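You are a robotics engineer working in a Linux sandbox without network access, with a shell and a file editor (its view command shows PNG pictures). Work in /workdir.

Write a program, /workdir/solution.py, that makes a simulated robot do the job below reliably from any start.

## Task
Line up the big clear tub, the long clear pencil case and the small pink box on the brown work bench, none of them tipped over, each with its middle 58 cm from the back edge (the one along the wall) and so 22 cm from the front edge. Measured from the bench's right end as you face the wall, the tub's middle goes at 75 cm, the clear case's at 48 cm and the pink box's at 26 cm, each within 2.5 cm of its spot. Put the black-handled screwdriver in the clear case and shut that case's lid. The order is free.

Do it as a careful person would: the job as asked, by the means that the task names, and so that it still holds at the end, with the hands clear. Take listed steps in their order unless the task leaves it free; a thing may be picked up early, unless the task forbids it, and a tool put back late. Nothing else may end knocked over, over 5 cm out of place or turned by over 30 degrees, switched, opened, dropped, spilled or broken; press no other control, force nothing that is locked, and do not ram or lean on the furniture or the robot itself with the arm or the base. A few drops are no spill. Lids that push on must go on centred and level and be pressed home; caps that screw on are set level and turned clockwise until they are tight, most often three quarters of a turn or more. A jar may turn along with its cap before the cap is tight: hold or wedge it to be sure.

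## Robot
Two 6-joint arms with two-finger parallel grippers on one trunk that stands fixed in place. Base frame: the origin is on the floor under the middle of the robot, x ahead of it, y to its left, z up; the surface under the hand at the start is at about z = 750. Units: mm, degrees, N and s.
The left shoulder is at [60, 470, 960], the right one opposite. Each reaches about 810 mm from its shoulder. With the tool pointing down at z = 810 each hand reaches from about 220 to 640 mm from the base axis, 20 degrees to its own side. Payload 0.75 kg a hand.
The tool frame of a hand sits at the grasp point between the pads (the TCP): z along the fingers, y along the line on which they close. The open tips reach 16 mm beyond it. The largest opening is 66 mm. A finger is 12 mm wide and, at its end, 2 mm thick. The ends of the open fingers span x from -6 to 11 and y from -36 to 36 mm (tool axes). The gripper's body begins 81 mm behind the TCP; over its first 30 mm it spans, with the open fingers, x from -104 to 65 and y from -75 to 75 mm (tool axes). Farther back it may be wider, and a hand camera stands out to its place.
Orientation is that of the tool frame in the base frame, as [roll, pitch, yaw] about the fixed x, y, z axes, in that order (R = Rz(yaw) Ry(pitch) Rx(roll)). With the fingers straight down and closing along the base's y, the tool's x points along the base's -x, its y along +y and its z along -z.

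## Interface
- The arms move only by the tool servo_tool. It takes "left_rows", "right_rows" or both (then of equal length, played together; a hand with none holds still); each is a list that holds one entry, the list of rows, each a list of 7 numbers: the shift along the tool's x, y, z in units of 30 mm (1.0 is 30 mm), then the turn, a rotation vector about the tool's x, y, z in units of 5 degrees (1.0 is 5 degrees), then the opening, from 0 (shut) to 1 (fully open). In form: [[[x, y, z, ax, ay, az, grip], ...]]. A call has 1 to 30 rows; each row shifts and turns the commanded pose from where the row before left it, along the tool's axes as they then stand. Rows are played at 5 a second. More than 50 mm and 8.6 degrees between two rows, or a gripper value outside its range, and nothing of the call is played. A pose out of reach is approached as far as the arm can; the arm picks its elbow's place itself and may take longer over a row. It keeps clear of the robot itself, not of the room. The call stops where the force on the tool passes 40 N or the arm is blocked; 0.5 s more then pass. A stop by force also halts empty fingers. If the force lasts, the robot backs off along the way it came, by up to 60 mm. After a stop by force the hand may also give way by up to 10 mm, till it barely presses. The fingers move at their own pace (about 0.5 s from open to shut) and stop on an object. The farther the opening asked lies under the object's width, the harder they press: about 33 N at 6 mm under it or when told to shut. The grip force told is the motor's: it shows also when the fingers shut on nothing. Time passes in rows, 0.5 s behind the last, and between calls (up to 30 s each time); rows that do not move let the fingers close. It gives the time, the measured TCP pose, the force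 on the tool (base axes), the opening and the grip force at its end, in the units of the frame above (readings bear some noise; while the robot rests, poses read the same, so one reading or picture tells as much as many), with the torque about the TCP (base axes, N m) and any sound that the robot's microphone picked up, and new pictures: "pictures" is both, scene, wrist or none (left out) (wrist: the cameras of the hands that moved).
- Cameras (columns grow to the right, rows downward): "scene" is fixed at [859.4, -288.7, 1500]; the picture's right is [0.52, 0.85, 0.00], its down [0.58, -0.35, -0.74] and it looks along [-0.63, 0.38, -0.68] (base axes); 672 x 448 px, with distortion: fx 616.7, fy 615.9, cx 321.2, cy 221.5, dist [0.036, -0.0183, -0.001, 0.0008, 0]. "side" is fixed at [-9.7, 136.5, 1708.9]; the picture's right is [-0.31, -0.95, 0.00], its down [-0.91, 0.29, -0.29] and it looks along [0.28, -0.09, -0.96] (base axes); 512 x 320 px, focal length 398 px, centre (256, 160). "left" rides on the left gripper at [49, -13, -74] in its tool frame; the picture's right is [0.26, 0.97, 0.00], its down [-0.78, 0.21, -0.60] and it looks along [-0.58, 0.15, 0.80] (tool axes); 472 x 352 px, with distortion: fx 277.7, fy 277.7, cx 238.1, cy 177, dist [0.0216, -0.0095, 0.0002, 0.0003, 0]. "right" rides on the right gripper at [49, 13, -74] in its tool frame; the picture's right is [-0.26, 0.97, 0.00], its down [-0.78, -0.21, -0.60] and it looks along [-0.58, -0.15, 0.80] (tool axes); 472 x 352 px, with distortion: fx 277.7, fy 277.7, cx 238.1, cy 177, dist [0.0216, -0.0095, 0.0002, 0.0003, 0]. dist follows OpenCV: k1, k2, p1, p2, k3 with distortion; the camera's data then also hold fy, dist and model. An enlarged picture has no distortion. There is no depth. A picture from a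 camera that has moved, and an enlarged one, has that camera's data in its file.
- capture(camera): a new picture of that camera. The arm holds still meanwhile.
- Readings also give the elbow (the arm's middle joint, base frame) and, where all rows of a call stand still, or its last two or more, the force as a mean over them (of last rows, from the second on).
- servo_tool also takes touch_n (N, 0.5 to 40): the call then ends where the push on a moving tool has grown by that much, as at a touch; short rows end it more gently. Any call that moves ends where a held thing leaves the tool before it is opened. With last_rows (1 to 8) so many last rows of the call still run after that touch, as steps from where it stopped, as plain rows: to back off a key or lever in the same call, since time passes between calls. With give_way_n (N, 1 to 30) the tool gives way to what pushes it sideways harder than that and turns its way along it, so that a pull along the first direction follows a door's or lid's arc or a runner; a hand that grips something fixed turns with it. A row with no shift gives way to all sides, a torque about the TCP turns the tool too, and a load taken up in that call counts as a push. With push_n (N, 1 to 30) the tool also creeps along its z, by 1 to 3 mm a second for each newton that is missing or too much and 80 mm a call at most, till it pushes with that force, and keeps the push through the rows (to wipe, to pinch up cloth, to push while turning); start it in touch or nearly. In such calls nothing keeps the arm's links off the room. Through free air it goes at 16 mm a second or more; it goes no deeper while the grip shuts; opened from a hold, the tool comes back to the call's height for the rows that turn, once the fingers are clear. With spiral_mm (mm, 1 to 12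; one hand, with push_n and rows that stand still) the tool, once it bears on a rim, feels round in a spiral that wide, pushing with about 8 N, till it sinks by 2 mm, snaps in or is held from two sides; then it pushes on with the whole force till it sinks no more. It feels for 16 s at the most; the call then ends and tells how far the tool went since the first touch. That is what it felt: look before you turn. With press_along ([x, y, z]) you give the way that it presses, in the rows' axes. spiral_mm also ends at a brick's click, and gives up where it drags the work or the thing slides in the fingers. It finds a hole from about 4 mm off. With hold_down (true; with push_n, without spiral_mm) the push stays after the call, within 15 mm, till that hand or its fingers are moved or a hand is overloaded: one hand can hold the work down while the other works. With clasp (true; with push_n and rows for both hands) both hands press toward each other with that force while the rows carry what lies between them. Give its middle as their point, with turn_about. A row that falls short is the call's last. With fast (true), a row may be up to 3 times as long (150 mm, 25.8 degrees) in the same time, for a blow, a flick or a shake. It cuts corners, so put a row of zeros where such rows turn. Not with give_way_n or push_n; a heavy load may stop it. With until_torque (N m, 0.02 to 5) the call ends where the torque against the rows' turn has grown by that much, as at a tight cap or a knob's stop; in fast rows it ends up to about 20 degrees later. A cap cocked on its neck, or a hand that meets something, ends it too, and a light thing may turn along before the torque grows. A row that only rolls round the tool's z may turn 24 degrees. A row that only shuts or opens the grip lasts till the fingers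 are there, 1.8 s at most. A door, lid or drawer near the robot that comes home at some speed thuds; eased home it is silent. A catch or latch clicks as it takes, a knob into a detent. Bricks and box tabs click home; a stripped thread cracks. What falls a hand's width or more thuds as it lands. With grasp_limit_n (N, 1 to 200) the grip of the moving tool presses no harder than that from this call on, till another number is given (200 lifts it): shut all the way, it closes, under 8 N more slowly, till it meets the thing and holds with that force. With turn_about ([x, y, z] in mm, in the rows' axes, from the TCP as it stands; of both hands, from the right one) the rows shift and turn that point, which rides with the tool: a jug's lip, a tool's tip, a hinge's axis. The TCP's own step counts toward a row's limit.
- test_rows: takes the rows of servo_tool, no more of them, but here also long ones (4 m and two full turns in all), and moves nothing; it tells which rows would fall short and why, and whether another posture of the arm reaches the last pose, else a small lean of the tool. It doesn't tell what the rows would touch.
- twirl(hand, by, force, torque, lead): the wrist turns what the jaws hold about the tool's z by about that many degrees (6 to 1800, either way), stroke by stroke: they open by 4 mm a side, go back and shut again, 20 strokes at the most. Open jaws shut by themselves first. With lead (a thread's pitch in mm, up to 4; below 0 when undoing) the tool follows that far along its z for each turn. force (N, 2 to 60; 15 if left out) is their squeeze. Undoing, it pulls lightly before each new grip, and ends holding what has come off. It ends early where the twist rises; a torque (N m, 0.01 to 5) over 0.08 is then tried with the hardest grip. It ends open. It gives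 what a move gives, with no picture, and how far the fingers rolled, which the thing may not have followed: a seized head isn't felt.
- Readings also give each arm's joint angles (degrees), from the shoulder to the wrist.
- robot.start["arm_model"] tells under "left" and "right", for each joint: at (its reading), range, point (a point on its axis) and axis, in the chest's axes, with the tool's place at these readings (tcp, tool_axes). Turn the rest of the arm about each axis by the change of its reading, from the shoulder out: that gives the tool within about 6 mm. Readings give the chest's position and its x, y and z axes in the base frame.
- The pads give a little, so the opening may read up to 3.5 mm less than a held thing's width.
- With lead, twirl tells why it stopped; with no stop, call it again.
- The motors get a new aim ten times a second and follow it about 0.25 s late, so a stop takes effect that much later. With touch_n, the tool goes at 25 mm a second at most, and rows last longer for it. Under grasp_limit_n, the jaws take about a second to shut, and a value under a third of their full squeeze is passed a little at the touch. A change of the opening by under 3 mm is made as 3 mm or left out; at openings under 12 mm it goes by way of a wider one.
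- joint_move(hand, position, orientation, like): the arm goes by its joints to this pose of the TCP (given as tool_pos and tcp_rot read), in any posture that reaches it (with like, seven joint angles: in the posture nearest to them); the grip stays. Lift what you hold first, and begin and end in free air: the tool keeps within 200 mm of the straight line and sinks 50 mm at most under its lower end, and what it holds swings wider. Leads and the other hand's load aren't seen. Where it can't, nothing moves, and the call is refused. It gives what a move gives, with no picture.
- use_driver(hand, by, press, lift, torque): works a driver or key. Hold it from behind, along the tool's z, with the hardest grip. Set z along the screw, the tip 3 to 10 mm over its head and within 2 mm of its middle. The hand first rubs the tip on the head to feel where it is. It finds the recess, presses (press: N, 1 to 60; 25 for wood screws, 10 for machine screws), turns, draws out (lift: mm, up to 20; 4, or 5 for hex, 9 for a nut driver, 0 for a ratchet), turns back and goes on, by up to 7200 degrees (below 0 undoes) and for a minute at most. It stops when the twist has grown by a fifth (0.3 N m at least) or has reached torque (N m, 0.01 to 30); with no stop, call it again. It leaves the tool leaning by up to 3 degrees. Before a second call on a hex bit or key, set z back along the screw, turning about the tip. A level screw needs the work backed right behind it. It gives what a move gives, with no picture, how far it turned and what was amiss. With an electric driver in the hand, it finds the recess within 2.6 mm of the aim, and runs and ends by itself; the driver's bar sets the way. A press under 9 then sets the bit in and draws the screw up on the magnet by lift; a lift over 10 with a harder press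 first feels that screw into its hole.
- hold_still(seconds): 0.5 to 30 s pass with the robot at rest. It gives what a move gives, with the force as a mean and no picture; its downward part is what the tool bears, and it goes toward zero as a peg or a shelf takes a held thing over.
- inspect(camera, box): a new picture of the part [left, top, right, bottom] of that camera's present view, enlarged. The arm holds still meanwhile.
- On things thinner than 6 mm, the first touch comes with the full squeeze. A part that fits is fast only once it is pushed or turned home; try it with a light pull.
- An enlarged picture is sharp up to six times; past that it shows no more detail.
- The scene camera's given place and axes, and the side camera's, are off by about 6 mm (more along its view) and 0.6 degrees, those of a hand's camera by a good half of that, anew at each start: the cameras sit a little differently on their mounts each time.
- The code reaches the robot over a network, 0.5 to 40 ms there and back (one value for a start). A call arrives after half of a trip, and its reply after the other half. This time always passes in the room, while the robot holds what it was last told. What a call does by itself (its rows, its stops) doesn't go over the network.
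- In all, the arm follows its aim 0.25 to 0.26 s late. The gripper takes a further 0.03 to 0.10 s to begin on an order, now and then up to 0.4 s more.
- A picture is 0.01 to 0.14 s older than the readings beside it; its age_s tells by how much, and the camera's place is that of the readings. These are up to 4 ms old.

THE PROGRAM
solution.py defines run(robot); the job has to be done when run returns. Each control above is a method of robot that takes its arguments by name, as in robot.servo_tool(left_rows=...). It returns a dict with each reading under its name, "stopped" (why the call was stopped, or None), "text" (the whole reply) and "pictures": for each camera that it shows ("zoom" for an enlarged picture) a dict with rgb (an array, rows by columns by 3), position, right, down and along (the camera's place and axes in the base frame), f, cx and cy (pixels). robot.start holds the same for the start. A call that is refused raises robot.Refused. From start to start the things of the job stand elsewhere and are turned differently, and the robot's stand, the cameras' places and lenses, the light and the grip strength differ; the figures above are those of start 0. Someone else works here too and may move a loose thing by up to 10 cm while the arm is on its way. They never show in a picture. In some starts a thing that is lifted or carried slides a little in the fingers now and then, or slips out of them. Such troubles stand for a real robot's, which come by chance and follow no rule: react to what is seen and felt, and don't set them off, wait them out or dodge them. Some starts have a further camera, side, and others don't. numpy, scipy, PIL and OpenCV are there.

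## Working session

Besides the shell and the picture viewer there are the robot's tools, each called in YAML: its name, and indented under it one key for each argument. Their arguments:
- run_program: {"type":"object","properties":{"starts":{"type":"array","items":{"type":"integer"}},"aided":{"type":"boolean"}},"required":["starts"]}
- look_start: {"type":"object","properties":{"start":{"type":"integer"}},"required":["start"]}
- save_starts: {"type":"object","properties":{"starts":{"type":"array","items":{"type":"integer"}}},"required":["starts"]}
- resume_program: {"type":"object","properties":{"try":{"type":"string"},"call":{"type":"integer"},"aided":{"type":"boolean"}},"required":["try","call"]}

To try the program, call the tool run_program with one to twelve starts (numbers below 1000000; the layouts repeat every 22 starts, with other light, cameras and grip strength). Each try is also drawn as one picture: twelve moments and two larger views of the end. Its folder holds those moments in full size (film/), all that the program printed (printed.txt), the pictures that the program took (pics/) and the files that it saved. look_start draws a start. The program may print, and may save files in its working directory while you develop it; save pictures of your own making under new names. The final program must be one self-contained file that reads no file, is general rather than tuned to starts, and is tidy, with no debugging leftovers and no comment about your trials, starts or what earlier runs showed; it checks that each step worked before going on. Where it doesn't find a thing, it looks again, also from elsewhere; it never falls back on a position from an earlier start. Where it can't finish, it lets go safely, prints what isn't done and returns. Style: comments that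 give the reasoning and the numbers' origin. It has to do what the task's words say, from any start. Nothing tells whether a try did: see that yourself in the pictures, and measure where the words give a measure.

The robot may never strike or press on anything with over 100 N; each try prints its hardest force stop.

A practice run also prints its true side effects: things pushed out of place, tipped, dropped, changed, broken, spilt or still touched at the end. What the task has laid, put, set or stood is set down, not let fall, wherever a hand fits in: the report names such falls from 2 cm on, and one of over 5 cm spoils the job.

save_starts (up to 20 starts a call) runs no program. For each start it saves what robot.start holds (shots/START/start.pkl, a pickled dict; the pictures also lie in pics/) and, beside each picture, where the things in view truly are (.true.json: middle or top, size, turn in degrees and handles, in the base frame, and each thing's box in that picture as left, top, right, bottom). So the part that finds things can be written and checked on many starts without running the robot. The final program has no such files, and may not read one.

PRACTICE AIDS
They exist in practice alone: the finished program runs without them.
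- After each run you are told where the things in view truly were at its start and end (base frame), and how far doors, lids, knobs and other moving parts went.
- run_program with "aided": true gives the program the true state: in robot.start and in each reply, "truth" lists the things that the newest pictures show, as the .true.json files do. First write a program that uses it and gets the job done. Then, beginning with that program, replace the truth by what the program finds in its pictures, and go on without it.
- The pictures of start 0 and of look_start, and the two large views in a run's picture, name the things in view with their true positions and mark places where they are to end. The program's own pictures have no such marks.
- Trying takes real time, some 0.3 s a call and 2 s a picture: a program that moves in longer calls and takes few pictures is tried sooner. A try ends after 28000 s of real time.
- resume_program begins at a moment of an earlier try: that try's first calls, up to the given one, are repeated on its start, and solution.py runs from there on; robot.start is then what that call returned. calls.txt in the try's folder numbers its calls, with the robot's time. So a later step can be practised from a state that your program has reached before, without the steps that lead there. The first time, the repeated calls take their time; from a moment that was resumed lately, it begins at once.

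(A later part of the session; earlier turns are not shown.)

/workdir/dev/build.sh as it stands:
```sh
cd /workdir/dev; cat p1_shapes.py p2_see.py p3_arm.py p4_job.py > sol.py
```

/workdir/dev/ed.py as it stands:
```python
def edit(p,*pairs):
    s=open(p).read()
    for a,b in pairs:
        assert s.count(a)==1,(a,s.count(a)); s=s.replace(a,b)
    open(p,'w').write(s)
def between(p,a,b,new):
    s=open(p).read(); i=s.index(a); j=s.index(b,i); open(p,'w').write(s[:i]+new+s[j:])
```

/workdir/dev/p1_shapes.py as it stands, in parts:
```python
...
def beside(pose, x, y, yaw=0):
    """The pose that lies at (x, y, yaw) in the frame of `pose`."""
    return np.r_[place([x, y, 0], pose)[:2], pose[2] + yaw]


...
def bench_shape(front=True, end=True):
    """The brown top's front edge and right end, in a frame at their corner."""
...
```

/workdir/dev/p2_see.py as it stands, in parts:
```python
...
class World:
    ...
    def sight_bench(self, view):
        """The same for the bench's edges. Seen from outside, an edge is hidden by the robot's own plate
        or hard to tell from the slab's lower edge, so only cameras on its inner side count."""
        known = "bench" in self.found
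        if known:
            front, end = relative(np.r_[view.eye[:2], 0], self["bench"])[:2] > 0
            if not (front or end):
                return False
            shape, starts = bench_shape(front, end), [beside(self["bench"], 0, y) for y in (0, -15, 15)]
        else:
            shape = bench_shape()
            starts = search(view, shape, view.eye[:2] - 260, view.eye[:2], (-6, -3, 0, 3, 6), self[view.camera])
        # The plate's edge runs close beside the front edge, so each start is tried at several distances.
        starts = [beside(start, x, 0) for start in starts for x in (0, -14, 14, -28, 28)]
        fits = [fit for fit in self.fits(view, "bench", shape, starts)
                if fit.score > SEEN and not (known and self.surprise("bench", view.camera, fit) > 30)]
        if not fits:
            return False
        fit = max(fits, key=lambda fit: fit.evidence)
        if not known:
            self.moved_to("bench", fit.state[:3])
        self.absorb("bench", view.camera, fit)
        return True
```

```bash
cd /workdir; sed -n 1,330p dev/p4_job.py
```

```text
# ---------------------------------------------------------------- grips and their planning

@dataclass
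class Grip:
    arm: Arm
    tips: np.ndarray   # where the fingertips go, in the thing's frame
    heading: float     # in the thing's frame
    tilt: float
    lean: float
    opening: float
    cost: float = 0

    def stance(self, pose, lean=None):
        lean = self.lean if lean is None else lean
        return Stance.of_tips(place(self.tips, pose), pose[2] + self.heading, self.tilt, lean)

    def kind(self):
        return self.arm.name, *self.tips[:2].round(), self.heading, self.tilt, self.lean


@dataclass
class Target:
    frame: str         # "bench" or "case": the target follows what is learnt about that thing
    offset: tuple
    cost: float = 0


def tip_height(clearance, tilt):
    """A tilted fingertip, 12 mm wide, dips one corner."""
    return clearance + 6 * np.sin(np.radians(tilt))


def grips_for(name, arm):
    """The 66 mm opening cannot span a box, so the fingers pinch a wall, 4 mm over its 2 mm floor. Tilting
    adds reach; narrow openings and leaning are for tight places."""
    if name in BOXES:
        box = BOXES[name]
        for tilt in (0, 12, 24, 36):
            height = tip_height(6, tilt)
            for end, (opening, cost) in product((1, -1), ((36, 0), (24, 0.6))):
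                tips = np.array([-tilt / 6, end * (box.half_y - 1), height])
                yield Grip(arm, tips, 0, tilt, 0, opening, cost + (tilt / 50) ** 2)
            tips = np.array([1 - box.half_x, 30 * arm.side, height])   # the front wall, beside its catch
            yield Grip(arm, tips, -90 * arm.side, tilt, 0, 32, 0.5 + (tilt / 50) ** 2)
    elif name == "tub":   # 27 mm down a wall, leaning with its slant of 11 degrees
        for wall, way, tilt in product(range(0, 360, 90), (1, -1), (0, 12, 24)):
            yield Grip(arm, turn([0, 0, wall]) @ [105.5, 0, 76], wall + 90 * way, tilt, 11 * way, 44, tilt / 100)
    else:                 # the handle, near the centre of mass and with the tips below its axis
        styles = (0, 44, 0), (0, 32, 0.6), (14, 32, 3), (-14, 32, 3)
        for heading, tilt, (lean, opening, cost) in product((0, 180), (0, 10, 20, 27), styles):
            height = tip_height(opening / 2 * np.sin(np.radians(abs(lean))), tilt)
            yield Grip(arm, np.array([-20, 0, height]), heading, tilt, lean, opening, cost + tilt / 100)


def clearance(points, obstacles):
    return min(40, obstacles.query(points, distance_upper_bound=40)[0].min())


def gap(cloud, other):
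    """The distance between two things, seen from above."""
    return cKDTree(cloud[:, :2]).query(other[::3, :2])[0].min()


def burden(arm, stance, hand, obstacles):
    """The cost of a stance; infinite if it is out of reach or if the hand would touch something."""
    strain = arm.strain(stance)
    room = clearance(stance.carry(hand), obstacles) if strain < 1 else 0
    return 2 * strain ** 2 + 2 * (max(0, 20 - room) / 16) ** 2 if room > 4 else np.inf


# ---------------------------------------------------------------- the job

# Of the task's 25 mm; the rest is for the error of the measurement. Dragging is less exact than carrying.
GOOD_ENOUGH, GOOD_ENOUGH_SHUT = 9, 13
# A neighbour farther off than this cannot hinder a hand; only the tub reaches up to the gripper's body.
ELBOW_ROOM = {"tub": 100, "case": 50, "pink box": 50, "screwdriver": 35}
# Shifts from a thing's own place, nearest first; never toward the wall, where other things lie.
ASIDE = sorted(product(range(-120, 1, 20), range(-240, 241, 20)), key=lambda shift: np.hypot(*shift))
MOST_STEPS, MOST_TROUBLES = 40, 14
HANDS = {opening: hand_cloud(opening) for opening in (0, 24, 32, 36, 44)}


class Job:
    def __init__(self, robot):
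        self.robot, self.world = robot, World()
        self.left, self.right = self.arms = [Arm(robot, self.world, name) for name in ("left", "right")]
        self.lid = LID_OPEN
        self.packed = False     # the screwdriver was seen in the case when the lid was pushed
        self.surveyed = False
        self.failed = Counter()     # kinds of grips that did not work
        self.no_way = Counter()     # steps for which no way was found

    # -- looking

    def alone(self, arm):
        for other in self.arms:
            if other is not arm:
                other.rest()

    def glance(self, names):
        """The fixed cameras, with the arms out of their way. What they miss is left to a hand."""
        for arm in self.arms:
            arm.rest()
        missed = set(names)
        for camera in ("scene", "side"):
            if camera in self.robot.start["pictures"]:
                view = View(camera, self.robot.capture(camera=camera)["pictures"][camera])
                if not self.surveyed:
                    self.world.sight_bench(view)
                missed -= {name for name in names if self.world.sight(view, name)}
        self.world.doubtful |= missed

    def unseen(self):
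        hidden = ["screwdriver"] * (self.packed and self.lid <= 60)
        return [name for name in self.world.shapes if name in self.world.doubtful and name not in hidden]

    def find_unseen(self):
        for name in self.unseen():
            self.find(name)

    def check_places(self, names):
        """A hand recognises a thing best, but one look of it may be 12 mm off. The errors of the fixed
        cameras stay as they are, so they become well known."""
        self.glance(names)
        self.find_unseen()

    def survey(self):
        """Calibrate the hands' cameras, measure the bench and find the things."""
        world, tipped_back = self.world, attitude(0, -25)   # the cameras look 35 degrees ahead of the fingers
        self.left.rest()
        pictures = {arm.name: [self.robot.start["pictures"][arm.name]] for arm in self.arms}
        for arm, y in ((self.left, 200), (self.right, -300)):
            for x in (380, 440):
                arm.travel(Stance(np.array([x, y, 1000.0]), attitude(0)))
                pictures[arm.name].append(arm.capture())
            arm.calibrate(pictures[arm.name])
            arm.rest()
        for x, y in ((320, -390), (320, -270), (400, -470), (250, -560)):
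            self.right.travel(Stance(np.array([x, y, 1060.0]), tipped_back))
            if world.sight_bench(self.right.view()):
                break
        else:
            raise StepFailed("the bench's front right corner was not found")
        for x, y, height in ((60, 40, 150), (40, 10, 60)):   # the lower the look, the less the hand's tilt matters
            self.right.travel(Stance(place([x, y, height], world["bench"]), tipped_back))
            world.sight_bench(self.right.view())
        self.glance(world.shapes)
        for height in (270, 150):
            self.left.travel(self.left.within_reach(Stance(place([70, 700, height], world["bench"]), attitude(0, -18))))
            world.sight_bench(self.left.view())
        self.surveyed = True
        self.find("pink box")
        self.tie_to_end("pink box")
        self.find_unseen()

    def tie_to_end(self, name):
        """Look down from midway between a thing and the bench's end. Their distance in that picture hardly
        depends on the hand's error, which may put the end 12 mm off when it is measured alone."""
        x, y, _ = relative(self.world[name], self.world["bench"])
        arm, axes = self.right, attitude(0, -20, 15)   # has the thing between the fingers, the end left of them
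        eye = place([x, y / 2, np.clip(1.4 * y, 280, 450)], self.world["bench"])
        self.alone(arm)
        arm.travel(arm.within_reach(Stance(eye - axes @ arm.mount.position, axes)))
        self.see(arm, name)

    def look_at(self, name, point, distance, headings, tilts):
        """Look for a thing at a point, with the hand that gets there in the easiest posture."""
        def cost(choice):
            arm, tilt, stance = choice
            off_aim = np.linalg.norm(np.cross(point - stance.position, stance.axes[:, 2]))   # for want of reach
            return arm.strain(stance) + abs(tilt) / 100 + off_aim / 60

        arm, _, stance = min(((arm, tilt, arm.watching(point, attitude(heading * arm.side, tilt), distance))
                              for arm, heading, tilt in product(self.arms, headings, tilts)), key=cost)
        self.alone(arm)
        arm.travel(stance)
        return self.see(arm, name)

    def confirm(self, name):
        """Look at the place where a thing should be, from close by and from up to three sides."""
        middle = place([0, 0, 70 if name == "tub" else 15], self.world[name])
        return any(self.look_at(name, middle, distance, headings, (-10, 0, 10, 20)) for distance, headings in
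                   ((210 if name == "tub" else 170, (0, -25)), (260, (-50,)), (230, (20,))))

    def find(self, name):
        """Where it was, else all over the bench. From afar any dark streak may pass for the screwdriver,
        so a match counts only once it is confirmed."""
        world = self.world
        if name in world.found and self.confirm(name):
            return
        for (x, tilt), y in product(((100, -20), (260, 0)), (250, 450, 650, 850, 80)):
            world.forget(name)
            if self.look_at(name, place([x, y, 0], world["bench"]), 290, (0, -25), (tilt,)) and self.confirm(name):
                return
        world.forget(name)
        raise StepFailed(f"the {name} was not found")

    def see(self, arm, name):
        view = arm.view()
        if name == "case" and self.lid != LID_OPEN:
            self.read_lid(view)
        if not self.world.sight(view, name):
            return False
        self.world.sight_bench(view)   # an edge in the same picture measures the thing's place directly
        return True

    def set_lid(self, angle):
        self.lid, self.world.shapes["case"] = angle, BOXES["case"].shape(angle)

    def read_lid(self, view):
        """Once the lid has been pushed, its angle is the one whose model fits best."""
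        scores = {}
        for angle in (0, 20, 40, 60, 80, 100, LID_OPEN):
            shape = BOXES["case"].shape(angle)
            fits = self.world.fits(view, "case", shape, self.world.starts_near(view, "case", shape))
            scores[angle] = max((fit.evidence for fit in fits), default=0)
        if max(scores.values()) > SURE:
            self.set_lid(max(scores, key=scores.get))

    def stowed(self):
        """Whether both ends of the screwdriver lie inside the case's walls."""
        ends = [relative(beside(self.world["screwdriver"], x, 0), self.world["case"])[:2] for x in (-67, 67)]
        return bool(np.all(np.abs(ends) < [BOXES["case"].half_x, BOXES["case"].half_y]))

    # -- planning

    def obstacles(self, name):
        """Everything but this thing and what lies in it."""
        own = [name, "screwdriver"] if name == "case" and self.stowed() else [name]
        return cKDTree(np.vstack([self.world.cloud(other) for other in self.world.shapes if other not in own]))

    def pose_of(self, target):
        return beside(self.world[target.frame], *target.offset)

    def release_stance(self, grip, target):
        """Into the case the hand leans 8 degrees away from the lid."""
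        if target.frame == "bench":
            return grip.stance(self.pose_of(target))
        lean = -8 * np.sin(np.radians(target.offset[2] + grip.heading))
        return grip.stance(self.pose_of(target), lean)

    def free_places(self, name, shifts, zone=None):
        """The first few targets, at these shifts from a thing's own place, that lie on the bench, are free
        and leave elbow room to `zone`. The screwdriver's place is where both hands can take it."""
        world, obstacles = self.world, self.obstacles(name)
        if name == "screwdriver":
            x, y, _ = relative(np.array([300.0, 60, 0]), world["bench"])
            x, yaws = max(x, 90), (90, -90)
        else:
            yaw = world[name][2] - world["bench"][2]
            (x, y), yaws = SPOTS[name], [yaw - wrap(yaw, world.shapes[name].period)]
        targets = []
        for (dx, dy), yaw in product(shifts, yaws):
            target = Target("bench", (x + dx, y + dy, yaw), np.hypot(dx, dy) / 40)
            cloud = world.cloud(name, self.pose_of(target))
            if (place(world.shapes[name].cloud, target.offset).min() > 35 and clearance(cloud, obstacles) > 8
                    and (zone is None or gap(cloud, zone) > ELBOW_ROOM[name] + 12)):
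                targets.append(target)
            if len(targets) == 8:
                break
        return targets

    def plan(self, name, targets):
        """The cheapest grip and target that the arm can do and that have a clear way between them."""
        pose, obstacles, options = self.world[name], self.obstacles(name), []
        for grip in (grip for arm in self.arms for grip in grips_for(name, arm)):
            pick = grip.cost + self.failed[grip.kind()]
            pick += burden(grip.arm, grip.stance(pose), HANDS[grip.opening], obstacles)
            for target in targets if pick < np.inf else []:
                cost = pick + target.cost + burden(grip.arm, self.release_stance(grip, target), HANDS[24], obstacles)
                cost += abs(self.swing(grip, target, pose)) / 150
                if name == "tub":   # pulled by its leading wall, it does not swing round in the fingers
                    wall, way = grip.stance(pose).position[:2] - pose[:2], self.pose_of(target)[:2] - pose[:2]
                    cost -= 0.7 * wall @ way / (np.linalg.norm(wall) * np.linalg.norm(way) + 1)
                if cost < np.inf:
                    options.append((cost, grip, target))
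        refused, blocked = set(), 0
        for _, grip, target in sorted(options, key=lambda option: option[0]):
            if grip.kind() in refused:
                continue
            self.alone(grip.arm)
            pick = [grip.stance(pose).shifted(z=110), grip.stance(pose)]
            if not grip.arm.can_follow(pick):
                refused.add(grip.kind())
            elif grip.arm.can_follow([*pick, self.release_stance(grip, target)]) and self.route(name, grip, target):
                return grip, target
            elif (blocked := blocked + 1) == 20:
                break
        return None

    def swing(self, grip, target, pose):
        """The turn from `pose` to the target, the way round that the wrist allows."""
        return grip.arm.angles(self.release_stance(grip, target))[0] - grip.arm.angles(grip.stance(pose))[0]

    def route(self, name, grip, target):
        """A low way to the target, direct or by one waypoint, as (lift, poses). Low, because what slips
        from the fingers then has nowhere to fall: just off the bench, or just over a 20 mm wall."""
        world, arm, start = self.world, grip.arm, self.world[name]
        end = np.r_[self.pose_of(target)[:2], start[2] + self.swing(grip, target, start)]
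        obstacles = self.obstacles(name)
        hand = grip.stance(np.zeros(3)).carry(HANDS[0][::5]) - [0, 0, BENCH_Z]
        load = np.vstack([world.shapes[name].cloud[::3], hand])
        middle = (start + end) / 2
        detours = [np.r_[middle[:2] + shift, yaw] for shift in product(range(-120, 121, 30), repeat=2)
                   for yaw in (start[2], middle[2], end[2])]
        deepest = max(relative(pose, world["bench"])[0] for pose in (start, end, world.spot("case"))) + 10
        detours = [via for via in detours
                   if 70 < relative(via, world["bench"])[0] < deepest and arm.strain(grip.stance(via)) < 1]
        detours.sort(key=lambda via: np.linalg.norm(via - start) + np.linalg.norm(via - end))

        def room(pose, lift):
            return clearance(place(load + [0, 0, lift], pose), obstacles)

        for lift, margin in ((34, 12), (34, 7)) if name == "screwdriver" else ((10, 12), (10, 7), (28, 7)):
            needed = min(margin, room(start, lift) - 2, room(end, lift) - 2)   # its ends may be tighter
            for poses in [[start, end]] + [[start, via, end] for via in detours]:
                if all(room(pose, lift) > needed for a, b in zip(poses, poses[1:])
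                       for pose in np.linspace(b, a, int(np.abs(b - a).max() / 8) + 2)):
                    return lift, poses[1:]
        return None

    # -- handling

    def approach(self, name, grip):
        """Come down to a thing in three looks. The closer the look, the less the hand's error matters;
        and if the thing is no longer where the grip was planned for, the plan is void."""
        world, arm, planned = self.world, grip.arm, self.world[name]
        middle = place([0, 0, grip.tips[2]], planned)
        stance = grip.stance(planned)
```

```bash
cd /workdir; sed -n 330,620p dev/p4_job.py
```

```text
        stance = grip.stance(planned)
        arm.travel(arm.watching((middle + stance.position) / 2, stance.axes, 190 if name == "tub" else 150))
        seen = self.see(arm, name)
        for height in (75, 45):
            change = relative(world[name], planned)
            if not seen or np.linalg.norm(change[:2]) > 25 or abs(change[2]) > 12:
                self.world.doubtful.add(name)
                raise StepFailed(f"the {name} is not where it was")
            arm.move(grip.stance(world[name]).shifted(z=height), step=25, tries=2)
            before = world[name]
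            seen = self.see(arm, name) and np.linalg.norm((world[name] - before)[:2]) < 15
        if not seen:
            self.world.doubtful.add(name)
            raise StepFailed(f"the {name} is not where it was")

    def take(self, name, grip):
        arm, stance = grip.arm, grip.stance(self.world[name])
        self.world.doubtful.add(name)
        arm.opening = grip.opening
        arm.move(stance.shifted(z=32), step=15, tries=3)
        arm.skim(stance) if name == "screwdriver" else arm.glide(stance)
        short = arm.here().position[2] - stance.position[2]
        if short > 11:
            raise StepFailed(f"the fingers came down on something at the {name}")
        grip.tips = grip.tips + [0, 0, short]
        arm.grip(0)
        self.check_hold(name, arm)

    def check_hold(self, name, arm):
        """Empty fingers read 0; a wall is 2 mm thick (7 at the tub's rim) and the handle 17."""
        low, high = (10, 23) if name == "screwdriver" else (0.8, 12)
        if not low < arm.reading("finger_gap") < high:
            raise StepFailed(f"the {name} is not in the fingers")

    def bring(self, name, grip, target):
        """With the thing in the fingers: off the bench, over to the target and down."""
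        world, arm = self.world, grip.arm
        route = self.route(name, grip, target)
        if route is None:
            raise StepFailed(f"the way for the {name} is blocked")
        lift, poses = route
        arm.glide(grip.stance(world[name]).shifted(z=lift), step=10)
        for pose in poses[:-1]:
            self.check_hold(name, arm)
            arm.sweep(grip.stance(pose).shifted(z=lift))
        self.check_hold(name, arm)
        arm.sweep(self.release_stance(grip, target).shifted(z=lift))
        if target.frame == "case":   # it may have been moved meanwhile, and the hand's error has changed
            before = self.pose_of(target)
            if not self.see(arm, "case") or np.abs(self.pose_of(target) - before).max() > 20:
                world.doubtful.add("case")
                for pose in [*poses[-2::-1], world[name]]:
                    arm.sweep(grip.stance(pose).shifted(z=lift))
                raise StepFailed("the case is not where it was")
            arm.move(self.release_stance(grip, target).shifted(z=lift - 8), step=12, tries=2)
        self.check_hold(name, arm)
        arm.glide(self.release_stance(grip, target).shifted(z=3 if target.frame == "case" else -1), step=10)

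    def pick_and_place(self, name, grip, target):
        world, arm = self.world, grip.arm
        cargo = relative(world["screwdriver"], world["case"]) if name == "case" and self.stowed() else None
        self.take(name, grip)
        arm.pick_height = arm.here().position[2]
        try:
            self.bring(name, grip, target)
        finally:
            # Wherever the hand has got to is the best place to look for the thing.
            here = arm.here()
            yaw = arm.angles(here)[0] - grip.heading
            world.moved_to(name, beside(np.r_[here.carry(TIP)[:2], yaw], *-grip.tips[:2]))
            if cargo is not None:
                world.moved_to("screwdriver", beside(world["case"], *cargo))
        arm.release()
        if target.frame == "case":
            world.doubtful.add("case")
            world.shapes[name].tint = BLACK   # the case's floor is as grey as the handle

    def carry(self, name, targets, to_spot=False):
        """Take a thing to the best of the targets. False, with nothing touched, if there is no way."""
        plan = self.plan(name, targets)
        if plan is None:
            return False
        grip, target = plan
        self.failed[grip.kind()] += 1   # taken back below; if it fails, another grip gets its turn
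        self.approach(name, grip)
        if not (to_spot and self.world.miss(name) < GOOD_ENOUGH - 2):   # from close by it may be there after all
            self.pick_and_place(name, grip, target)
        self.failed[grip.kind()] -= 1
        grip.arm.rise()
        return True

    def make_room(self, name, *also):
        """Move aside the neighbour that crowds a thing most, where it is or at the poses in `also`."""
        world = self.world
        zone = np.vstack([world.cloud(name, pose) for pose in (world[name], *also)])
        fixed = {name, "screwdriver"} if name == "case" and self.stowed() else {name}
        if self.lid < 100:
            fixed |= {"case", "screwdriver"}
        room = {other: gap(world.cloud(other), zone) / ELBOW_ROOM[other] for other in world.shapes.keys() - fixed}
        return any(self.carry(other, self.free_places(other, ASIDE, zone))
                   for other in sorted(room, key=room.get) if room[other] < 1)

    def to_spot(self, name):
        if name == "case" and self.lid < 100:
            done = self.drag_case()
        else:   # laying the screwdriver in and shutting the lid each draw the case some 2 mm forward
            done = self.carry(name, self.free_places(name, [(4 if name == "case" else 0, 0)]), to_spot=True)
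        return done or self.make_room(name, self.world.spot(name))

    def stow_screwdriver(self):
        """Along the middle of the case. If no hand can do that from where the screwdriver lies, it is first
        laid down square in front of the robot, where both can."""
        if self.lid < 100:
            return False
        inside = [Target("case", (1, y, yaw), abs(y) / 30) for y in (0, -10, 10) for yaw in (90, -90)]
        aside = self.free_places("screwdriver", ASIDE)
        square = any(np.abs(relative(self.world["screwdriver"], self.pose_of(t))).max() < 20 for t in aside)
        return (self.carry("screwdriver", inside) or not square and self.carry("screwdriver", aside)
                or self.make_room("screwdriver") or self.make_room("case"))

    # -- the lid

    def lid_stance(self, arm, tilt, x, z):
        """The shut fingertips at (x, z) from the hinge, near the arm's own end of the case."""
        box, pose = BOXES["case"], self.world["case"]
        tips = place([box.half_x + x, 70 * arm.side, box.height + z], pose)
        return Stance.of_tips(tips, pose[2] - 15 * arm.side, tilt)

    def at_lid_edge(self, arm, tilt, angle, overlap, standoff=0):
        """The shut fingers against the free edge of the lid at that angle, their tips `overlap` below it.
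        The wedge's face overhangs by the tilt and 12 degrees of its own."""
        x, _, z = turn([0, angle, 0]) @ [-2 * BOXES["case"].half_x, 0, 7]
        return self.lid_stance(arm, tilt, x + 5 + overlap * np.tan(np.radians(tilt + 12)) + standoff, z - overlap)

    def plan_lid(self):
        """The holder is tilted toward the robot, so that the lid can come well over before it meets its fingers."""
        box, obstacles, options = BOXES["case"], self.obstacles("case"), []
        for (holder, pusher), tilt, opening in product((self.arms, self.arms[::-1]), (18, 26), (36, 24)):
            grip = Grip(holder, np.array([-11, holder.side * (box.half_y - 1), tip_height(6, 24)]), 0, 24, 0, opening)
            cost = burden(holder, grip.stance(self.world["case"]), HANDS[opening], obstacles)
            cost += burden(pusher, self.at_lid_edge(pusher, tilt, LID_OPEN, 17, 10), HANDS[0], obstacles)
            options.append((cost + tilt / 100 + 0.5 * (pusher is self.left) + 0.6 * (opening < 36), grip, pusher, tilt))
        return min(options, key=lambda option: option[0])

    def shut_lid(self):
        if not (self.packed and self.lid <= 60 or self.stowed()):
            return False
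        cost, grip, pusher, tilt = self.plan_lid()
        if cost == np.inf:
            return self.make_room("case")
        world, holder, upright = self.world, grip.arm, self.lid > 60
        self.packed = True
        self.alone(holder if upright else pusher)
        if upright:
            self.approach("case", grip)
            self.take("case", grip)
        pusher.travel(pusher.watching(place([0, 50 * pusher.side, 15], world["case"]),
                                      self.lid_stance(pusher, tilt, 0, 0).axes, 140))
        seen = self.see(pusher, "case")
        world.doubtful.add("case")
        if not seen:
            raise StepFailed("the case is not where it was")
        pusher.opening = 0
        if upright:
            # The fingers follow the edge's arc: pushed level, the rising edge would jam under their overhang.
            behind = self.at_lid_edge(pusher, tilt, LID_OPEN, 17, 10)
            pusher.move(behind.shifted(z=55), tries=2)
            pusher.glide(behind, step=20)
            self.set_lid(60)
            for angle, overlap in ((100, 14), (85, 13), (70, 13), (55, 13)):
                pusher.glide(self.at_lid_edge(pusher, tilt, angle, overlap), step=14)
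            holder.release()
            holder.glide(holder.here().shifted(*turn([0, 0, world["case"][2]]) @ [-2, 0, 26]), step=10)
            holder.glide(holder.here().shifted(*turn([0, 0, world["case"][2]]) @ [-15, 30 * holder.side, 20]), step=20)
            holder.rest()
        else:
            pusher.move(self.lid_stance(pusher, tilt, -20, 90), tries=2)
        # From here on the push is mostly downward, which also holds the case on the bench.
        pusher.glide(self.lid_stance(pusher, tilt, -30, 28), step=9)
        pusher.glide(self.lid_stance(pusher, tilt, -37, 3), step=9, press=10)
        self.set_lid(0)
        pusher.lift_off()
        return True

    def drag_case(self):
        """A shut case has no wall to pinch; it is drawn along under the fingertips, which grip its lid
        better than it grips the bench."""
        world, obstacles = self.world, self.obstacles("case")
        ends = world["case"], np.r_[world.spot("case")[:2], world["case"][2]]
        grips = [Grip(arm, np.array([-2, 0, 20.0]), -25 * arm.side, tilt, 0, 0)
                 for arm, tilt in product(self.arms, (10, 20, 30))]
        costs = [grip.tilt / 100 + sum(burden(grip.arm, grip.stance(end), HANDS[0], obstacles) for end in ends)
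                 for grip in grips]
        if min(costs) == np.inf:
            return False
        grip = grips[np.argmin(costs)]
        arm = grip.arm
        self.alone(arm)
        self.approach("case", grip)
        world.doubtful.add("case")
        arm.grip(0)
        arm.glide(grip.stance(world["case"]), step=9, press=10)
        way = (ends[1] - world["case"])[:2]
        goal = arm.here().position[:2] + way
        for _ in range(14):   # level steps only: a step down would add to the pressure each time
            rest = goal - arm.here().position[:2]
            if np.linalg.norm(rest) < 3:
                break
            arm.move(arm.here().shifted(*rest * min(1, 15 / np.linalg.norm(rest))), step=8)
        world.moved_to("case", ends[1])
        arm.move(arm.here().shifted(*way * -9 / np.linalg.norm(way)))   # only slackens the joints
        arm.lift_off()
        return True

    # -- the whole

    def missing(self):
        """The steps still to do, in the order that suits best: the case is moved while it is open, and
        its ends are held for the lid before its neighbours close in."""
        world, steps = self.world, []
        if world.miss("case") > (GOOD_ENOUGH if self.lid > 60 else GOOD_ENOUGH_SHUT):
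            steps.append(("the case is not on its spot", lambda: self.to_spot("case")))
        if not (self.stowed() or self.packed and self.lid <= 60):
            # It goes first if the case, on its spot, would crowd it.
            room = gap(world.cloud("screwdriver"), world.cloud("case", world.spot("case")))
            steps.insert(0 if room < ELBOW_ROOM["case"] + 15 else 1,
                         ("the screwdriver is not in the case", self.stow_screwdriver))
        if self.lid > 0:
            steps.insert(0 if self.lid < 100 else 2, ("the case is not shut", self.shut_lid))
        for name in ("pink box", "tub"):
            if world.miss(name) > GOOD_ENOUGH:
                steps.append((f"the {name} is not on its spot", lambda name=name: self.to_spot(name)))
        return steps

    def let_go(self, and_rest=False):
        """Set down whatever is still held, and leave upward."""
        for arm in self.arms:
            try:
                if arm.opening == 0 and arm.reading("finger_gap") > 0.8:
                    if arm.pick_height:
                        arm.glide(arm.here().shifted(z=arm.pick_height - arm.here().position[2]), step=10)
                    arm.release()
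                arm.rest() if and_rest else arm.rise()
            except (StepFailed, self.robot.Refused) as trouble:
                print("Trouble:", trouble)

    def next_step(self):
        """Look at what is in doubt, then do the first missing step. False at the end."""
        if not self.surveyed:
            self.survey()
        moved = [name for name in self.unseen() if name in SPOTS]
        self.find_unseen()
        if moved and self.missing():
            self.check_places(moved)
        if not self.missing():
            self.check_places(SPOTS)
        for what, step in self.missing():
            if self.no_way[what] < 2:
                if step():
                    self.no_way.clear()
                else:   # perhaps something is not where it is thought to be
                    self.no_way[what] += 1
                    self.world.doubtful |= set(self.world.shapes)
                return True
        return False


def run(robot):
    job = Job(robot)
    troubles = 0
    for _ in range(MOST_STEPS):
        try:
            if not job.next_step():
                break
        except (StepFailed, robot.Refused) as trouble:
            print("Trouble:", trouble)
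            job.let_go()
            troubles += 1
            if troubles == MOST_TROUBLES:
                break
    job.let_go(and_rest=True)
    if job.unseen():
        print("Not done, or not known to be; not found:", ", ".join(job.unseen()))
    else:
        print("Not done: " + "; ".join(what for what, _ in job.missing()) if job.missing() else "Done.")
```

```bash
cd /workdir; cat dev/sum.sh dev/wrapper.py; ls dev; ls runs | tail -30; sed -n 1,50p runs/027_start883/out.txt
```

```text
# summary of a batch: sh dev/sum.sh 016
for d in /workdir/runs/$1_*; do echo "== $(basename $d)"; grep -v -E '^    [0-9]+ .* ok |calibrate|^[0-9]+ t=[0-9]+ take|shut_lid True|heard: thud|read_lid \(0, -?0\.|plan .*(right|left) tips.* t0 l-?[0-9]+ o[0-9]+., .bench., \[220' $d/out.txt | sed 's/ (the readings.*//; s/ t=[0-9]*//; s/[(),'"'"']//g; s/out of reach approached as far as the arm can//' | cut -c1-120 | head -${2:-24}; done
import sys; sys.path.insert(0,'/workdir/dev')
import hook
def run(robot): hook.main(robot,troubles=5,spy=('drag_case',))
__pycache__
a.jpg
a.png
a1.jpg
a11.jpg
b.jpg
bench.py
build.sh
bv.py
bv2.py
cal.pkl
cal.py
cal2.py
cand.pkl
cand.py
col.py
common.py
data.py
drift.py
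ed.py
exp.py
fallback_023.py
hist.py
hook.py
incase.py
m_left0.jpg
m_left1.jpg
m_right0.jpg
m_right1.jpg
m_scene0.jpg
m_scene1.jpg
m_side0.jpg
m_side1.jpg
mot.py
mounts.pkl
p1_shapes.py
p2_see.py
p3_arm.py
p4_job.py
replay.py
score.py
sd1.py
sd2.py
sdtint.py
show.py
sol.py
sum.sh
sym.py
t1.py
t10.py
t2.py
t3.py
t4.py
t5.py
t6.py
t7.py
t8.py
t9.py
tint.py
tr.sh
v1.py
v2.py
v3.py
v4.py
vis.py
vis0.py
vl.py
wrapper.py
zs.py
020_start4
020_start8
021_start11
021_start13
021_start19
021_start8
022_start11
022_start14
022_start15
022_start16
022_start17
022_start18
022_start19
022_start20
022_start21
023_start40
023_start41
023_start42
024_start40
024_start41
026_start205
026_start2345
026_start54321
026_start659
026_start999983
026_start99999
027_start10007
027_start54321
027_start883
027_start99999
5 t=5 calibrate [-0.1  0.3 -0.   4.8 -1.1 -1.5] 
10 t=10 calibrate [-0.   0.1  0.1  2.9  0.3  2. ] 
    13 right bench ok 0.68 e0.56 d[-6, -13, 4]  
    16 right bench ok 0.63 e0.52 d[-6, -9, 3]  
    20 right bench ok 0.60 e0.49 d[-5, -6, 4]  
    23 scene bench NO 0.30 e0.31 d[-5, -6, 4]  
    23 scene case ok 0.81 e0.81 d[-4, -2, 0]  8s
    23 scene pink b NO 0.28 e0.28 d[-289, 258, 0]  8s
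    23 scene tub ok 0.77 e0.77 d[-7, -2, 1]  
    23 scene screwd ok 0.79 e0.79 d[-6, -9, 0]  5s
    25 left bench NO 0.04 e0.11 d[-5, -6, 4]  
    28 left bench NO 0.04 e0.10 d[-5, -6, 4]  
    31 right pink b ok 0.78 e0.78 d[-6, 2, 4]  9s
    31 right bench ok 0.74 e0.59 d[-3, -4, 1]  
    33 right pink b ok 0.77 e0.77 d[-6, 0, 1]  
    33 right bench ok 0.71 e0.53 d[-2, -4, 1]  
    35 right pink b ok 0.50 e0.49 d[-6, -2, 1]  
    35 right bench ok 0.71 e0.53 d[-2, -4, 1]  
    38 left case ok 0.88 e0.83 d[-4, -3, 0]  
    40 left tub ok 0.83 e0.71 d[-1, 5, 1]  
    42 left screwd ok 0.68 e0.68 d[-2, -5, 0]  
44 t=63 plan ('case', ('left tips[0, 96, 6] h0 t0 l0 o36', 'bench', [224, 480, 0])) 1s
    47 left case ok 0.85 e0.81 d[-2, -1, 0]  
    50 left case ok 0.84 e0.61 d[-2, -1, 0]  
    53 left case ok 0.88 e0.63 d[-2, -1, 0]  
58 t=79 take ('case', 'left tips[0, 96, 5] h0 t0 l0 o36', 'gap', 1.9, 'off', [1, -1, -1], 'Fz', 5) 
    78 right case ok 0.82 e0.76 d[-9, 6, 2]  
    80 scene case ok 0.80 e0.80 d[-3, 2, 0]  
82 t=106 plan ('screwdriver', ('left tips[-20, 0, 0] h0 t0 l0 o44', 'case', [1, 0, -90])) 1s
    85 left screwd ok 0.83 e0.83 d[-4, -5, 0]  
    85 left bench ok 0.72 e0.58 d[-1, -5, 0]  
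    88 left screwd ok 0.87 e0.80 d[-3, -3, 0]  
    88 left bench ok 0.65 e0.52 d[-1, -5, 0]  
    91 left screwd ok 0.86 e0.80 d[-3, -3, 0]  
    91 left bench ok 0.68 e0.52 d[-1, -5, 0]  
      [99] left hand out of reach, approached as far as the arm can: row 1 (row 1: the arm would meet the robot's body; short by 3.0 mm and 0.0 degrees)
107 t=132 take ('screwdriver', 'left tips[-20, 0, 3] h0 t0 l0 o44', 'gap', 17.4, 'off', [-6, 7, 1], 'Fz', 0) 
    119 left case ok 0.82 e0.58 d[-2, 1, 0]  
    135 right case ok 0.81 e0.75 d[3, -1, 0]  
    137 right screwd ok 0.69 e0.69 d[2, -3, 0]  
    139 scene case ok 0.80 e0.80 d[2, 0, 0]  
    142 left case ok 0.85 e0.80 d[1, 0, 0]  
    145 left case ok 0.79 e0.57 d[1, 0, 0]  
    147 left case ok 0.80 e0.60 d[1, 0, 0]  
153 t=186 take ('case', 'left tips[-11, 96, 8] h0 t24 l0 o36', 'gap', 1.9, 'off', [0, 1, 0], 'Fz', 4) 
    156 right case ok 0.63 e0.61 d[1, -2, 0]  
190 t=228 shut_lid True 
192 t=229 read_lid (0, -0.0) 
    192 right case ok 0.76 e0.72 d[3, -3, 2]  
    194 scene case ok 0.87 e0.87 d[2, -2, 2]  
```

```bash
cd /workdir; cat dev/hook.py; cat dev/replay.py
```

```text
# development wrapper: logs; the truth is only printed, never handed to the program
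import sys,time,pickle,traceback,numpy as np
sys.path.insert(0,'/workdir/dev')
import sol
NM={'case':'clear pencil case','pink box':'pink box','tub':'storage tub','screwdriver':'screwdriver'}
SPY=[]
class Proxy:
    def __init__(s,r,hide=()):
        s.tr=open('trace.txt','w'); s.r=r; s.Refused=r.Refused; s.T={}; s.fresh=set(); s.n=0; s.t=0; s.start=dict(r.start); s.upd(r.start)
        s.start['pictures']={k:v for k,v in r.start['pictures'].items() if k not in hide}
    def upd(s,r):
        if r.get('truth'): s.fresh={t['name'] for t in r['truth']}
        for t in r.get('truth',[]): s.T[t['name']+('_top' if 'top' in t else '')]=t
        s.t=r.get('t',s.t)
        x=r.get('text','')
        for l in x.split('\n'):
            if 'heard' in l or ('short' in l and 'left_tool_pos' in r): print(f'      [{s.n}]',l[:150])
        return r
    def __getattr__(s,k):
        def f(**kw):
            s.n+=1; r=s.upd(getattr(s.r,k)(**kw))
            if k=='servo_tool':
                h='left' if 'left_rows' in kw else 'right'; rows=np.array(kw[h+'_rows'][0]); fr=sys._getframe(1); st=[]
                while fr and len(st)<6:
                    if fr.f_code.co_filename.endswith('sol.py') and fr.f_code.co_name not in('play','move','run','next_step','<lambda>','<genexpr>'): st.append(fr.f_code.co_name)
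                    fr=fr.f_back
                spy=''
                if SPY and set(st)&set(SPY) and not set(st)&{'take','approach','travel','rise'}:
                    s.upd(s.r.capture(camera='scene')); spy=f" case{I(s.pose('case')-s.pose('bench')-[220,480,0])} lid {s.T['clear pencil case lid']['now']:.0f} "
                print(s.n,h[0],f'{len(rows)}r',I(np.linalg.norm(rows[:,:3].sum(0))*30),'pos',*I(r[h+'_tool_pos']),'rot',*I(r[h+'_tcp_rot']),'F',*I(r[h+'_contact_force']),'gap',r[h+'_finger_gap'],'STOP' if r['stopped'] else spy,'<'.join(st[:3]),file=s.tr,flush=True)
            return r
        return f
    def pose(s,n):
        if n=='bench':
            if 'work bench_top' not in s.T: return None
            b=s.T['work bench_top']['top']; return np.array([b[0]-400,b[1]-660,0])
        if NM[n] not in s.T: return None
        t=s.T[NM[n]]; return np.array([*t['centre'][:2],t['yaw']+(90 if n in sol.BOXES else 0)])
def I(a): return np.round(a).astype(int).tolist()
def install(P,LOG):
    W=sol.World; last={}
    bf=W.fits
    def fits(s,view,name,shape,starts):
        F=list(bf(s,view,name,shape,starts)); last['f']=max(F,key=lambda f:f.evidence,default=None); return F
    W.fits=fits
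    ab=W.absorb
    def absorb(s,name,cam,fit): last['f']=fit; ab(s,name,cam,fit)
    W.absorb=absorb
    vi=sol.View.__init__
    def init(s,camera,picture,*a,**k): vi(s,camera,picture,*a,**k); s.picture=picture
    sol.View.__init__=init
    def note(s,view,name,ok,t0,pr):
        f=last.pop('f',None); t=P.pose(name); d=None if t is None else s[name]-t
        if d is not None: d[2]=sol.wrap(d[2],90 if name=='tub' else 360)
        print(f"    {P.n} {view.camera[:5]} {name[:6]} {'ok' if ok else 'NO'}",f and f'{f.score:.2f} e{f.evidence:.2f}','' if d is None else f'd{I(d)}','' if t is None or name=='bench' or NM[name] in P.fresh else 'stale',f'{time.time()-t0:.0f}s' if time.time()-t0>4 else '')
        LOG.append(dict(n=P.n,shape=s.shapes.get(name),name=name,ok=ok,camera=view.camera,picture=view.picture,eye=view.eye,axes=view.axes,pivot=view.pivot,usable=np.packbits(view.usable),truth=t,fresh=name=='bench' or NM[name] in P.fresh,
                        lid=P.T.get('clear pencil case lid',{}).get('now'),state=f and f.state,score=f and f.score,prior=pr))
    si=W.sight
    def sight(s,view,name,*a,**k):
        t0=time.time(); pr=(s.prior(name,view.camera)[1:],name in s.found); ok=si(s,view,name,*a,**k); note(s,view,name,ok,t0,pr); return ok
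    W.sight=sight
    sb=W.sight_bench
    def sight_bench(s,view):
        t0=time.time(); pr=(s.prior('bench',view.camera)[1:],'bench' in s.found); ok=sb(s,view)
        if ok or sys._getframe(1).f_code.co_name!='see': note(s,view,'bench',ok,t0,pr)
        return ok
    W.sight_bench=sight_bench
    def trace(cls,k,fmt):
        g=getattr(cls,k)
        def f(s,*a,**kw):
            t0=time.time(); r=g(s,*a,**kw); print(f'{P.n} t={P.t:.0f} {k}',fmt(s,a,r),f'{time.time()-t0:.0f}s' if k=='plan' else ''); sys.stdout.flush(); return r
        setattr(cls,k,f)
    G=lambda g:f'{g.arm.name} tips{I(g.tips)} h{g.heading} t{g.tilt} l{g.lean} o{g.opening}'
    trace(sol.Job,'plan',lambda s,a,r:(a[0],r and (G(r[0]),r[1].frame,I(r[1].offset))))
    trace(sol.Job,'take',lambda s,a,r:(a[0],G(a[1]),'gap',float(a[1].arm.reading('finger_gap')),'off',I(a[1].arm.here().position-a[1].stance(s.world[a[0]]).position),'Fz',I(a[1].arm.reading('contact_force')[2])))
    trace(sol.Job,'read_lid',lambda s,a,r:(s.lid,P.T.get('clear pencil case lid',{}).get('now')))
    trace(sol.Job,'shut_lid',lambda s,a,r:r); trace(sol.Job,'drag_case',lambda s,a,r:r)
    trace(sol.Arm,'calibrate',lambda s,a,r:s.mount_error.round(1))
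def main(robot,hide=(),body=None,troubles=None,spy=()):
    SPY[:]=spy
    if troubles: sol.MOST_TROUBLES=troubles
    out=sys.stdout; sys.stdout=open('out.txt','w'); P=Proxy(robot,hide); LOG=[]; install(P,LOG); t0=time.time()
    try: (body or sol.run)(P)
    except Exception: traceback.print_exc(file=sys.stdout); print('CRASH',file=out)
    try:
        b=P.pose('bench'); print('END',{n[:4]:I(P.pose(n)[:2]-b[:2]-sol.SPOTS[n]) for n in sol.SPOTS},'sd',I(sol.relative(P.pose('screwdriver'),P.pose('case'))),'lid',P.T['clear pencil case lid']['now'],P.T['pink box lid']['now'])
    except Exception: pass
    print('real',round(time.time()-t0),'calls',P.n); sys.stdout.flush()
    pickle.dump(LOG,open('log.pkl','wb')); sys.stdout=out
# replay the filter on logged pictures: replay.py [every] [noside] runs...
from data import *
from scipy.spatial.transform import Rotation
import time
def I(a): return np.round(a).astype(int).tolist()
def replay(r,every,noside,verbose=False,ims=None):
    L=pickle.load(open(f'/workdir/runs/{r}/log.pkl','rb')); W=sol.World(); last={}; lastn=None; out=[]; rel={}
    tb=next(e['truth'] for e in L if e['name']=='bench' and e['truth'] is not None)
    ab=W.absorb; lf={}
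    def absorb(n,c,f): lf['f']=f; ab(n,c,f)
    W.absorb=absorb
    def bench(v,e):
        if 'cand' in sys.argv and v.camera in('left','right'):
            f0=W.fits
            def fits(*a):
                F=list(f0(*a)); seen=[]
                for f in sorted(F,key=lambda f:-f.evidence):
                    k=(round(f.score,1),round(f.evidence,2))
                    if k not in [x[0] for x in seen] and f.score>.35: seen.append((k,f))
                if seen: print(r,e['n'],*[f"| {f.score:.2f} e{f.evidence:.2f} n{v.shows(sol.outline(v,a[2],f.state[:3],f.state[3:])[2]).sum()} s{W.surprise('bench',v.camera,f):.0f}" for k,f in seen[:3]])
                return F
            W.fits=fits
        ok=W.sight_bench(v); W.__dict__.pop('fits',None)
        if ok or e['name']=='bench': out.append(f"{e['n']}{v.camera[:2]}"+(f"{np.round(W['bench']-tb,1).tolist()}{lf['f'].score:.2f}" if ok else 'NO'))
        if ok and ims is not None and v.camera in('left','right'):
            im=cv2.convertScaleAbs(e['picture']['rgb'][:,:,::-1].copy(),alpha=1.3); st=lf['f'].state
            for q in sol.outline(v,sol.bench_shape(),st[:3],st[3:])[2]:
                if abs(q).max()<2000: cv2.circle(im,tuple(np.int32(q.round())),1,(0,255,0),-1)
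            cv2.putText(im,f"{r} {e['n']} {lf['f'].score:.2f}",(3,214),0,.5,(255,255,0),1); ims.append(im[:220])
    for e in L:
        if noside and e['camera']=='side': continue
        v=sol.View(e['camera'],e['picture'],e['eye'],e['axes'],e['pivot'])
        v.usable=np.unpackbits(e['usable'])[:v.usable.size].reshape(v.usable.shape).astype(bool)
        c=v.camera; hand=c in('left','right')
        if hand and e['n']!=lastn:
            p,a=last.get(c,(np.array([350,0,1030.]),v.axes)); W.hand_moved(c,np.linalg.norm(v.pivot-p),np.degrees(Rotation.from_matrix(a@v.axes.T).magnitude())); last[c]=(v.pivot,v.axes)
        lastn=e['n']; n=e['name']
        if n=='bench': bench(v,e); continue
        if e['ok']:
            sh=e.get('shape') or W.shapes[n]; W.shapes[n]=sh; st=e['state']
            if e['prior'][0][1][0,0]>1000: W.moved_to(n,st[:3])
            _,mean,cov=W.prior(n,c); loose=sol.block_diag(np.diag([15.**2,15**2,10**2]),cov[3:,3:])
            f=sol.align(v,sh,st,np.r_[st[:3],mean[3:]],loose,(3,3))
            if f:
                if not(np.abs(f.state[:3]-W[n]).max()<30 and W.surprise(n,c,f)<30): W.moved_to(n,f.state[:3])
                W.absorb(n,c,f)
                if every and hand: bench(v,e)
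                if e['truth'] is not None and e['fresh'] and n in sol.SPOTS:
                    rel.setdefault(n,[]).append(sol.relative(W[n],W['bench'])[:2]-(e['truth']-tb)[:2])
    if verbose: print(' '.join(out).replace(', ',','))
    if 'q' not in sys.argv: print(r,'bench',I(W['bench']-tb),'rel last',{n[:4]:I(x[-1]) for n,x in rel.items()},'max',{n[:4]:I(np.abs(x).max(0)) for n,x in rel.items()})
    return np.array([x[-1] for x in rel.values()]),np.vstack(list(rel.values()))
if __name__=='__main__':
    runs=[a for a in sys.argv[1:] if '_start' in a] or '015_start7 016_start1 016_start10 016_start3 016_start6 016_start8 017_start0 017_start3 017_start8 018_start2 018_start4 018_start5 018_start9 018_start19'.split()
    for a in sys.argv[1:]:
        if '=' in a: exec(a,vars(sol))
    ims=[] if 'show' in sys.argv else None
    R=[replay(r,'every' in sys.argv,'noside' in sys.argv,'v' in sys.argv,ims) for r in runs]
    print('bench y rel',I([r[0][:,1].mean() for r in R]),'x',I([r[0][:,0].mean() for r in R]))
    for k in(0,): A=np.vstack([r[k] for r in R]); print('rms',np.sqrt((A**2).mean(0)).round(1),'mean',A.mean(0).round(1),'max',np.abs(A).max(0).round(1))
    if ims: cv2.imwrite('/tmp/a.png',tile(ims[:20],4))
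```

```bash
cd /workdir/dev; python replay.py v 027_start883 027_start10007 027_start99999 027_start54321; python - <<'E'
from ed import *
edit('p2_see.py',('''            shape, starts = bench_shape(front, end), [beside(self["bench"], 0, y) for y in (0, -15, 15)]
''','''            shape, yaw = bench_shape(front, end), self.slots["bench"][2]
            turns = (0, -3, 3) if self.covariance[yaw, yaw] > 1 else (0,)   # at first it is off by the hand's error
            starts = [beside(self["bench"], 0, y, angle) for y, angle in product((0, -15, 15), turns)]
'''))
E
sh build.sh; python replay.py v 027_start883 027_start10007 027_start99999 027_start54321
```

```text
13ri[-5.8,-13.2,3.6]0.68 16ri[-5.7,-9.2,3.2]0.63 20ri[-4.5,-5.5,3.7]0.60 23scNO 25leNO 28leNO 31ri[-2.9,-4.0,1.2]0.74 33ri[-2.2,-3.5,0.8]0.71 35ri[-1.9,-4.3,0.6]0.71 85le[-1.3,-4.6,0.1]0.72 88le[-1.1,-4.5,0.1]0.65 91le[-1.0,-4.5,0.1]0.67 199ri[0.6,-2.8,0.3]0.66 235le[1.2,-1.9,0.4]0.56
027_start883 bench [1, -2, 0] rel last {'case': [3, -2], 'tub': [0, 2], 'pink': [0, -1]} max {'case': [36, 8], 'tub': [49, 19], 'pink': [13, 2]}
13ri[8.6,-23.3,1.6]0.73 16ri[1.9,-16.6,0.5]0.80 20ri[0.2,-11.2,0.6]0.78 23sc[0.1,-9.1,0.3]0.71 25le[1.8,-8.0,0.2]0.65 28le[1.7,-8.0,0.2]0.65 33ri[-0.8,-3.3,-0.0]0.77 235ri[-0.0,-1.8,0.2]0.68 244le[-0.1,-1.8,0.2]0.59
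027_start10007 bench [0, -2, 0] rel last {'case': [4, 3], 'pink': [2, -2], 'tub': [2, 2]} max {'case': [7, 6], 'pink': [3, 7], 'tub': [3, 4]}
13ri[8.0,-32.4,-0.2]0.73 16ri[-3.6,-12.3,-1.0]0.70 20ri[-1.0,-9.0,-0.2]0.58 23sc[-1.7,-9.3,1.0]0.81 25le[0.1,-9.4,0.7]0.64 28le[0.5,-9.5,0.6]0.60 31ri[0.0,-7.7,0.6]0.64 33ri[-2.5,-7.5,0.4]0.64 82le[-2.4,-7.1,0.3]0.59 194ri[-1.3,-7.5,0.3]0.64 197ri[-0.9,-4.6,0.4]0.52 224ri[-1.1,-4.7,0.4]0.65 230le[-0.6,-4.1,0.3]0.71
027_start99999 bench [0, -4, 0] rel last {'case': [5, -4], 'pink': [4, -2], 'tub': [5, 3]} max {'case': [8, 6], 'pink': [6, 7], 'tub': [9, 8]}
13ri[1.0,-3.9,3.3]0.61 16ri[-1.2,-5.0,3.3]0.54 20ri[-2.0,-2.9,3.5]0.49 23sc[-1.8,-0.6,1.0]0.54 25le[0.5,-0.6,1.0]0.61 28leNO 32ri[0.8,0.4,1.0]0.54 34ri[2.0,0.1,0.7]0.68 44ri[2.1,-0.5,0.7]0.71 90le[4.0,-1.4,0.7]0.71 92le[4.3,-1.3,0.6]0.67 95le[4.3,-1.4,0.6]0.67 204ri[4.4,-1.4,0.7]0.60 234ri[4.4,-1.4,0.7]0.61 240le[5.2,-1.4,0.7]0.54 256le[5.0,-1.4,0.7]0.61 259le[4.9,-1.4,0.7]0.63 261le[4.9,-1.4,0.6]0.64
027_start54321 bench [5, -1, 1] rel last {'case': [1, -2], 'pink': [-2, -2], 'tub': [1, 1]} max {'case': [19, 5], 'pink': [16, 4], 'tub': [40, 6]}
bench y rel [0, 1, -1, -1] x [1, 3, 5, 0]
rms [3.  2.3] mean [ 2.1 -0.4] max [5.1 3.9]
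13ri[-5.8,-13.2,3.6]0.68 16ri[-6.1,-9.3,3.2]0.63 20ri[-4.8,-5.6,3.9]0.60 23sc[-4.8,-3.5,0.1]0.68 25leNO 28leNO 31ri[-4.0,-3.5,0.3]0.74 33ri[-3.5,-3.0,0.3]0.71 35ri[-3.0,-3.8,0.2]0.71 85le[-1.0,-4.6,0.1]0.72 88le[-0.8,-4.4,0.1]0.65 91le[-0.8,-4.5,0.1]0.67 199ri[0.3,-2.6,0.2]0.66 235le[0.0,-1.6,0.1]0.56
027_start883 bench [0, -1, 0] rel last {'case': [3, -2], 'tub': [-2, 3], 'pink': [0, -1]} max {'case': [6, 9], 'tub': [3, 8], 'pink': [4, 5]}
13ri[8.6,-23.3,1.6]0.73 16ri[1.8,-16.7,0.5]0.80 20ri[0.2,-11.2,0.6]0.78 23sc[0.1,-9.0,0.3]0.71 25le[1.8,-7.9,0.2]0.65 28le[1.7,-7.9,0.2]0.65 33ri[-0.8,-3.3,0.0]0.77 235ri[-0.0,-1.8,0.2]0.68 244le[-0.1,-1.8,0.2]0.59
027_start10007 bench [0, -2, 0] rel last {'case': [4, 3], 'pink': [2, -2], 'tub': [2, 2]} max {'case': [7, 6], 'pink': [3, 7], 'tub': [3, 4]}
13ri[8.0,-32.4,-0.2]0.73 16ri[-3.7,-12.4,-1.1]0.70 20ri[-1.0,-9.0,-0.2]0.58 23sc[-1.7,-9.3,1.0]0.81 25le[0.1,-9.4,0.7]0.64 28le[0.5,-9.5,0.6]0.60 31ri[0.0,-7.6,0.6]0.64 33ri[-2.5,-7.5,0.5]0.64 82le[-2.3,-7.1,0.3]0.59 194ri[-1.3,-7.5,0.3]0.64 197ri[-0.9,-4.6,0.4]0.52 224ri[-1.0,-4.7,0.4]0.65 230le[-0.6,-4.1,0.3]0.71
027_start99999 bench [0, -4, 0] rel last {'case': [5, -4], 'pink': [4, -2], 'tub': [5, 3]} max {'case': [8, 6], 'pink': [6, 7], 'tub': [9, 7]}
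13ri[1.0,-3.9,3.3]0.61 16ri[3.9,-0.3,2.9]0.55 20ri[-8.2,1.7,1.8]0.52 23sc[-8.1,3.0,0.8]0.54 25leNO 28le[-4.0,2.6,0.4]0.57 32ri[-4.0,3.1,0.4]0.53 34ri[-1.4,2.0,0.1]0.68 44ri[-1.4,1.4,0.2]0.71 90le[0.5,0.2,0.3]0.71 92le[0.8,0.3,0.2]0.68 95le[0.8,0.3,0.2]0.67 204ri[1.1,-0.0,0.3]0.60 234ri[1.2,-0.1,0.3]0.61 240le[2.0,-0.1,0.4]0.54 256le[1.8,-0.1,0.4]0.61 259le[1.7,-0.2,0.3]0.63 261le[1.7,-0.2,0.3]0.64
027_start54321 bench [2, 0, 0] rel last {'case': [2, -2], 'pink': [-1, -2], 'tub': [1, 0]} max {'case': [24, 4], 'pink': [21, 4], 'tub': [39, 6]}
bench y rel [0, 1, -1, -1] x [0, 3, 5, 1]
rms [3.  2.3] mean [ 2.  -0.3] max [5.2 3.9]
```

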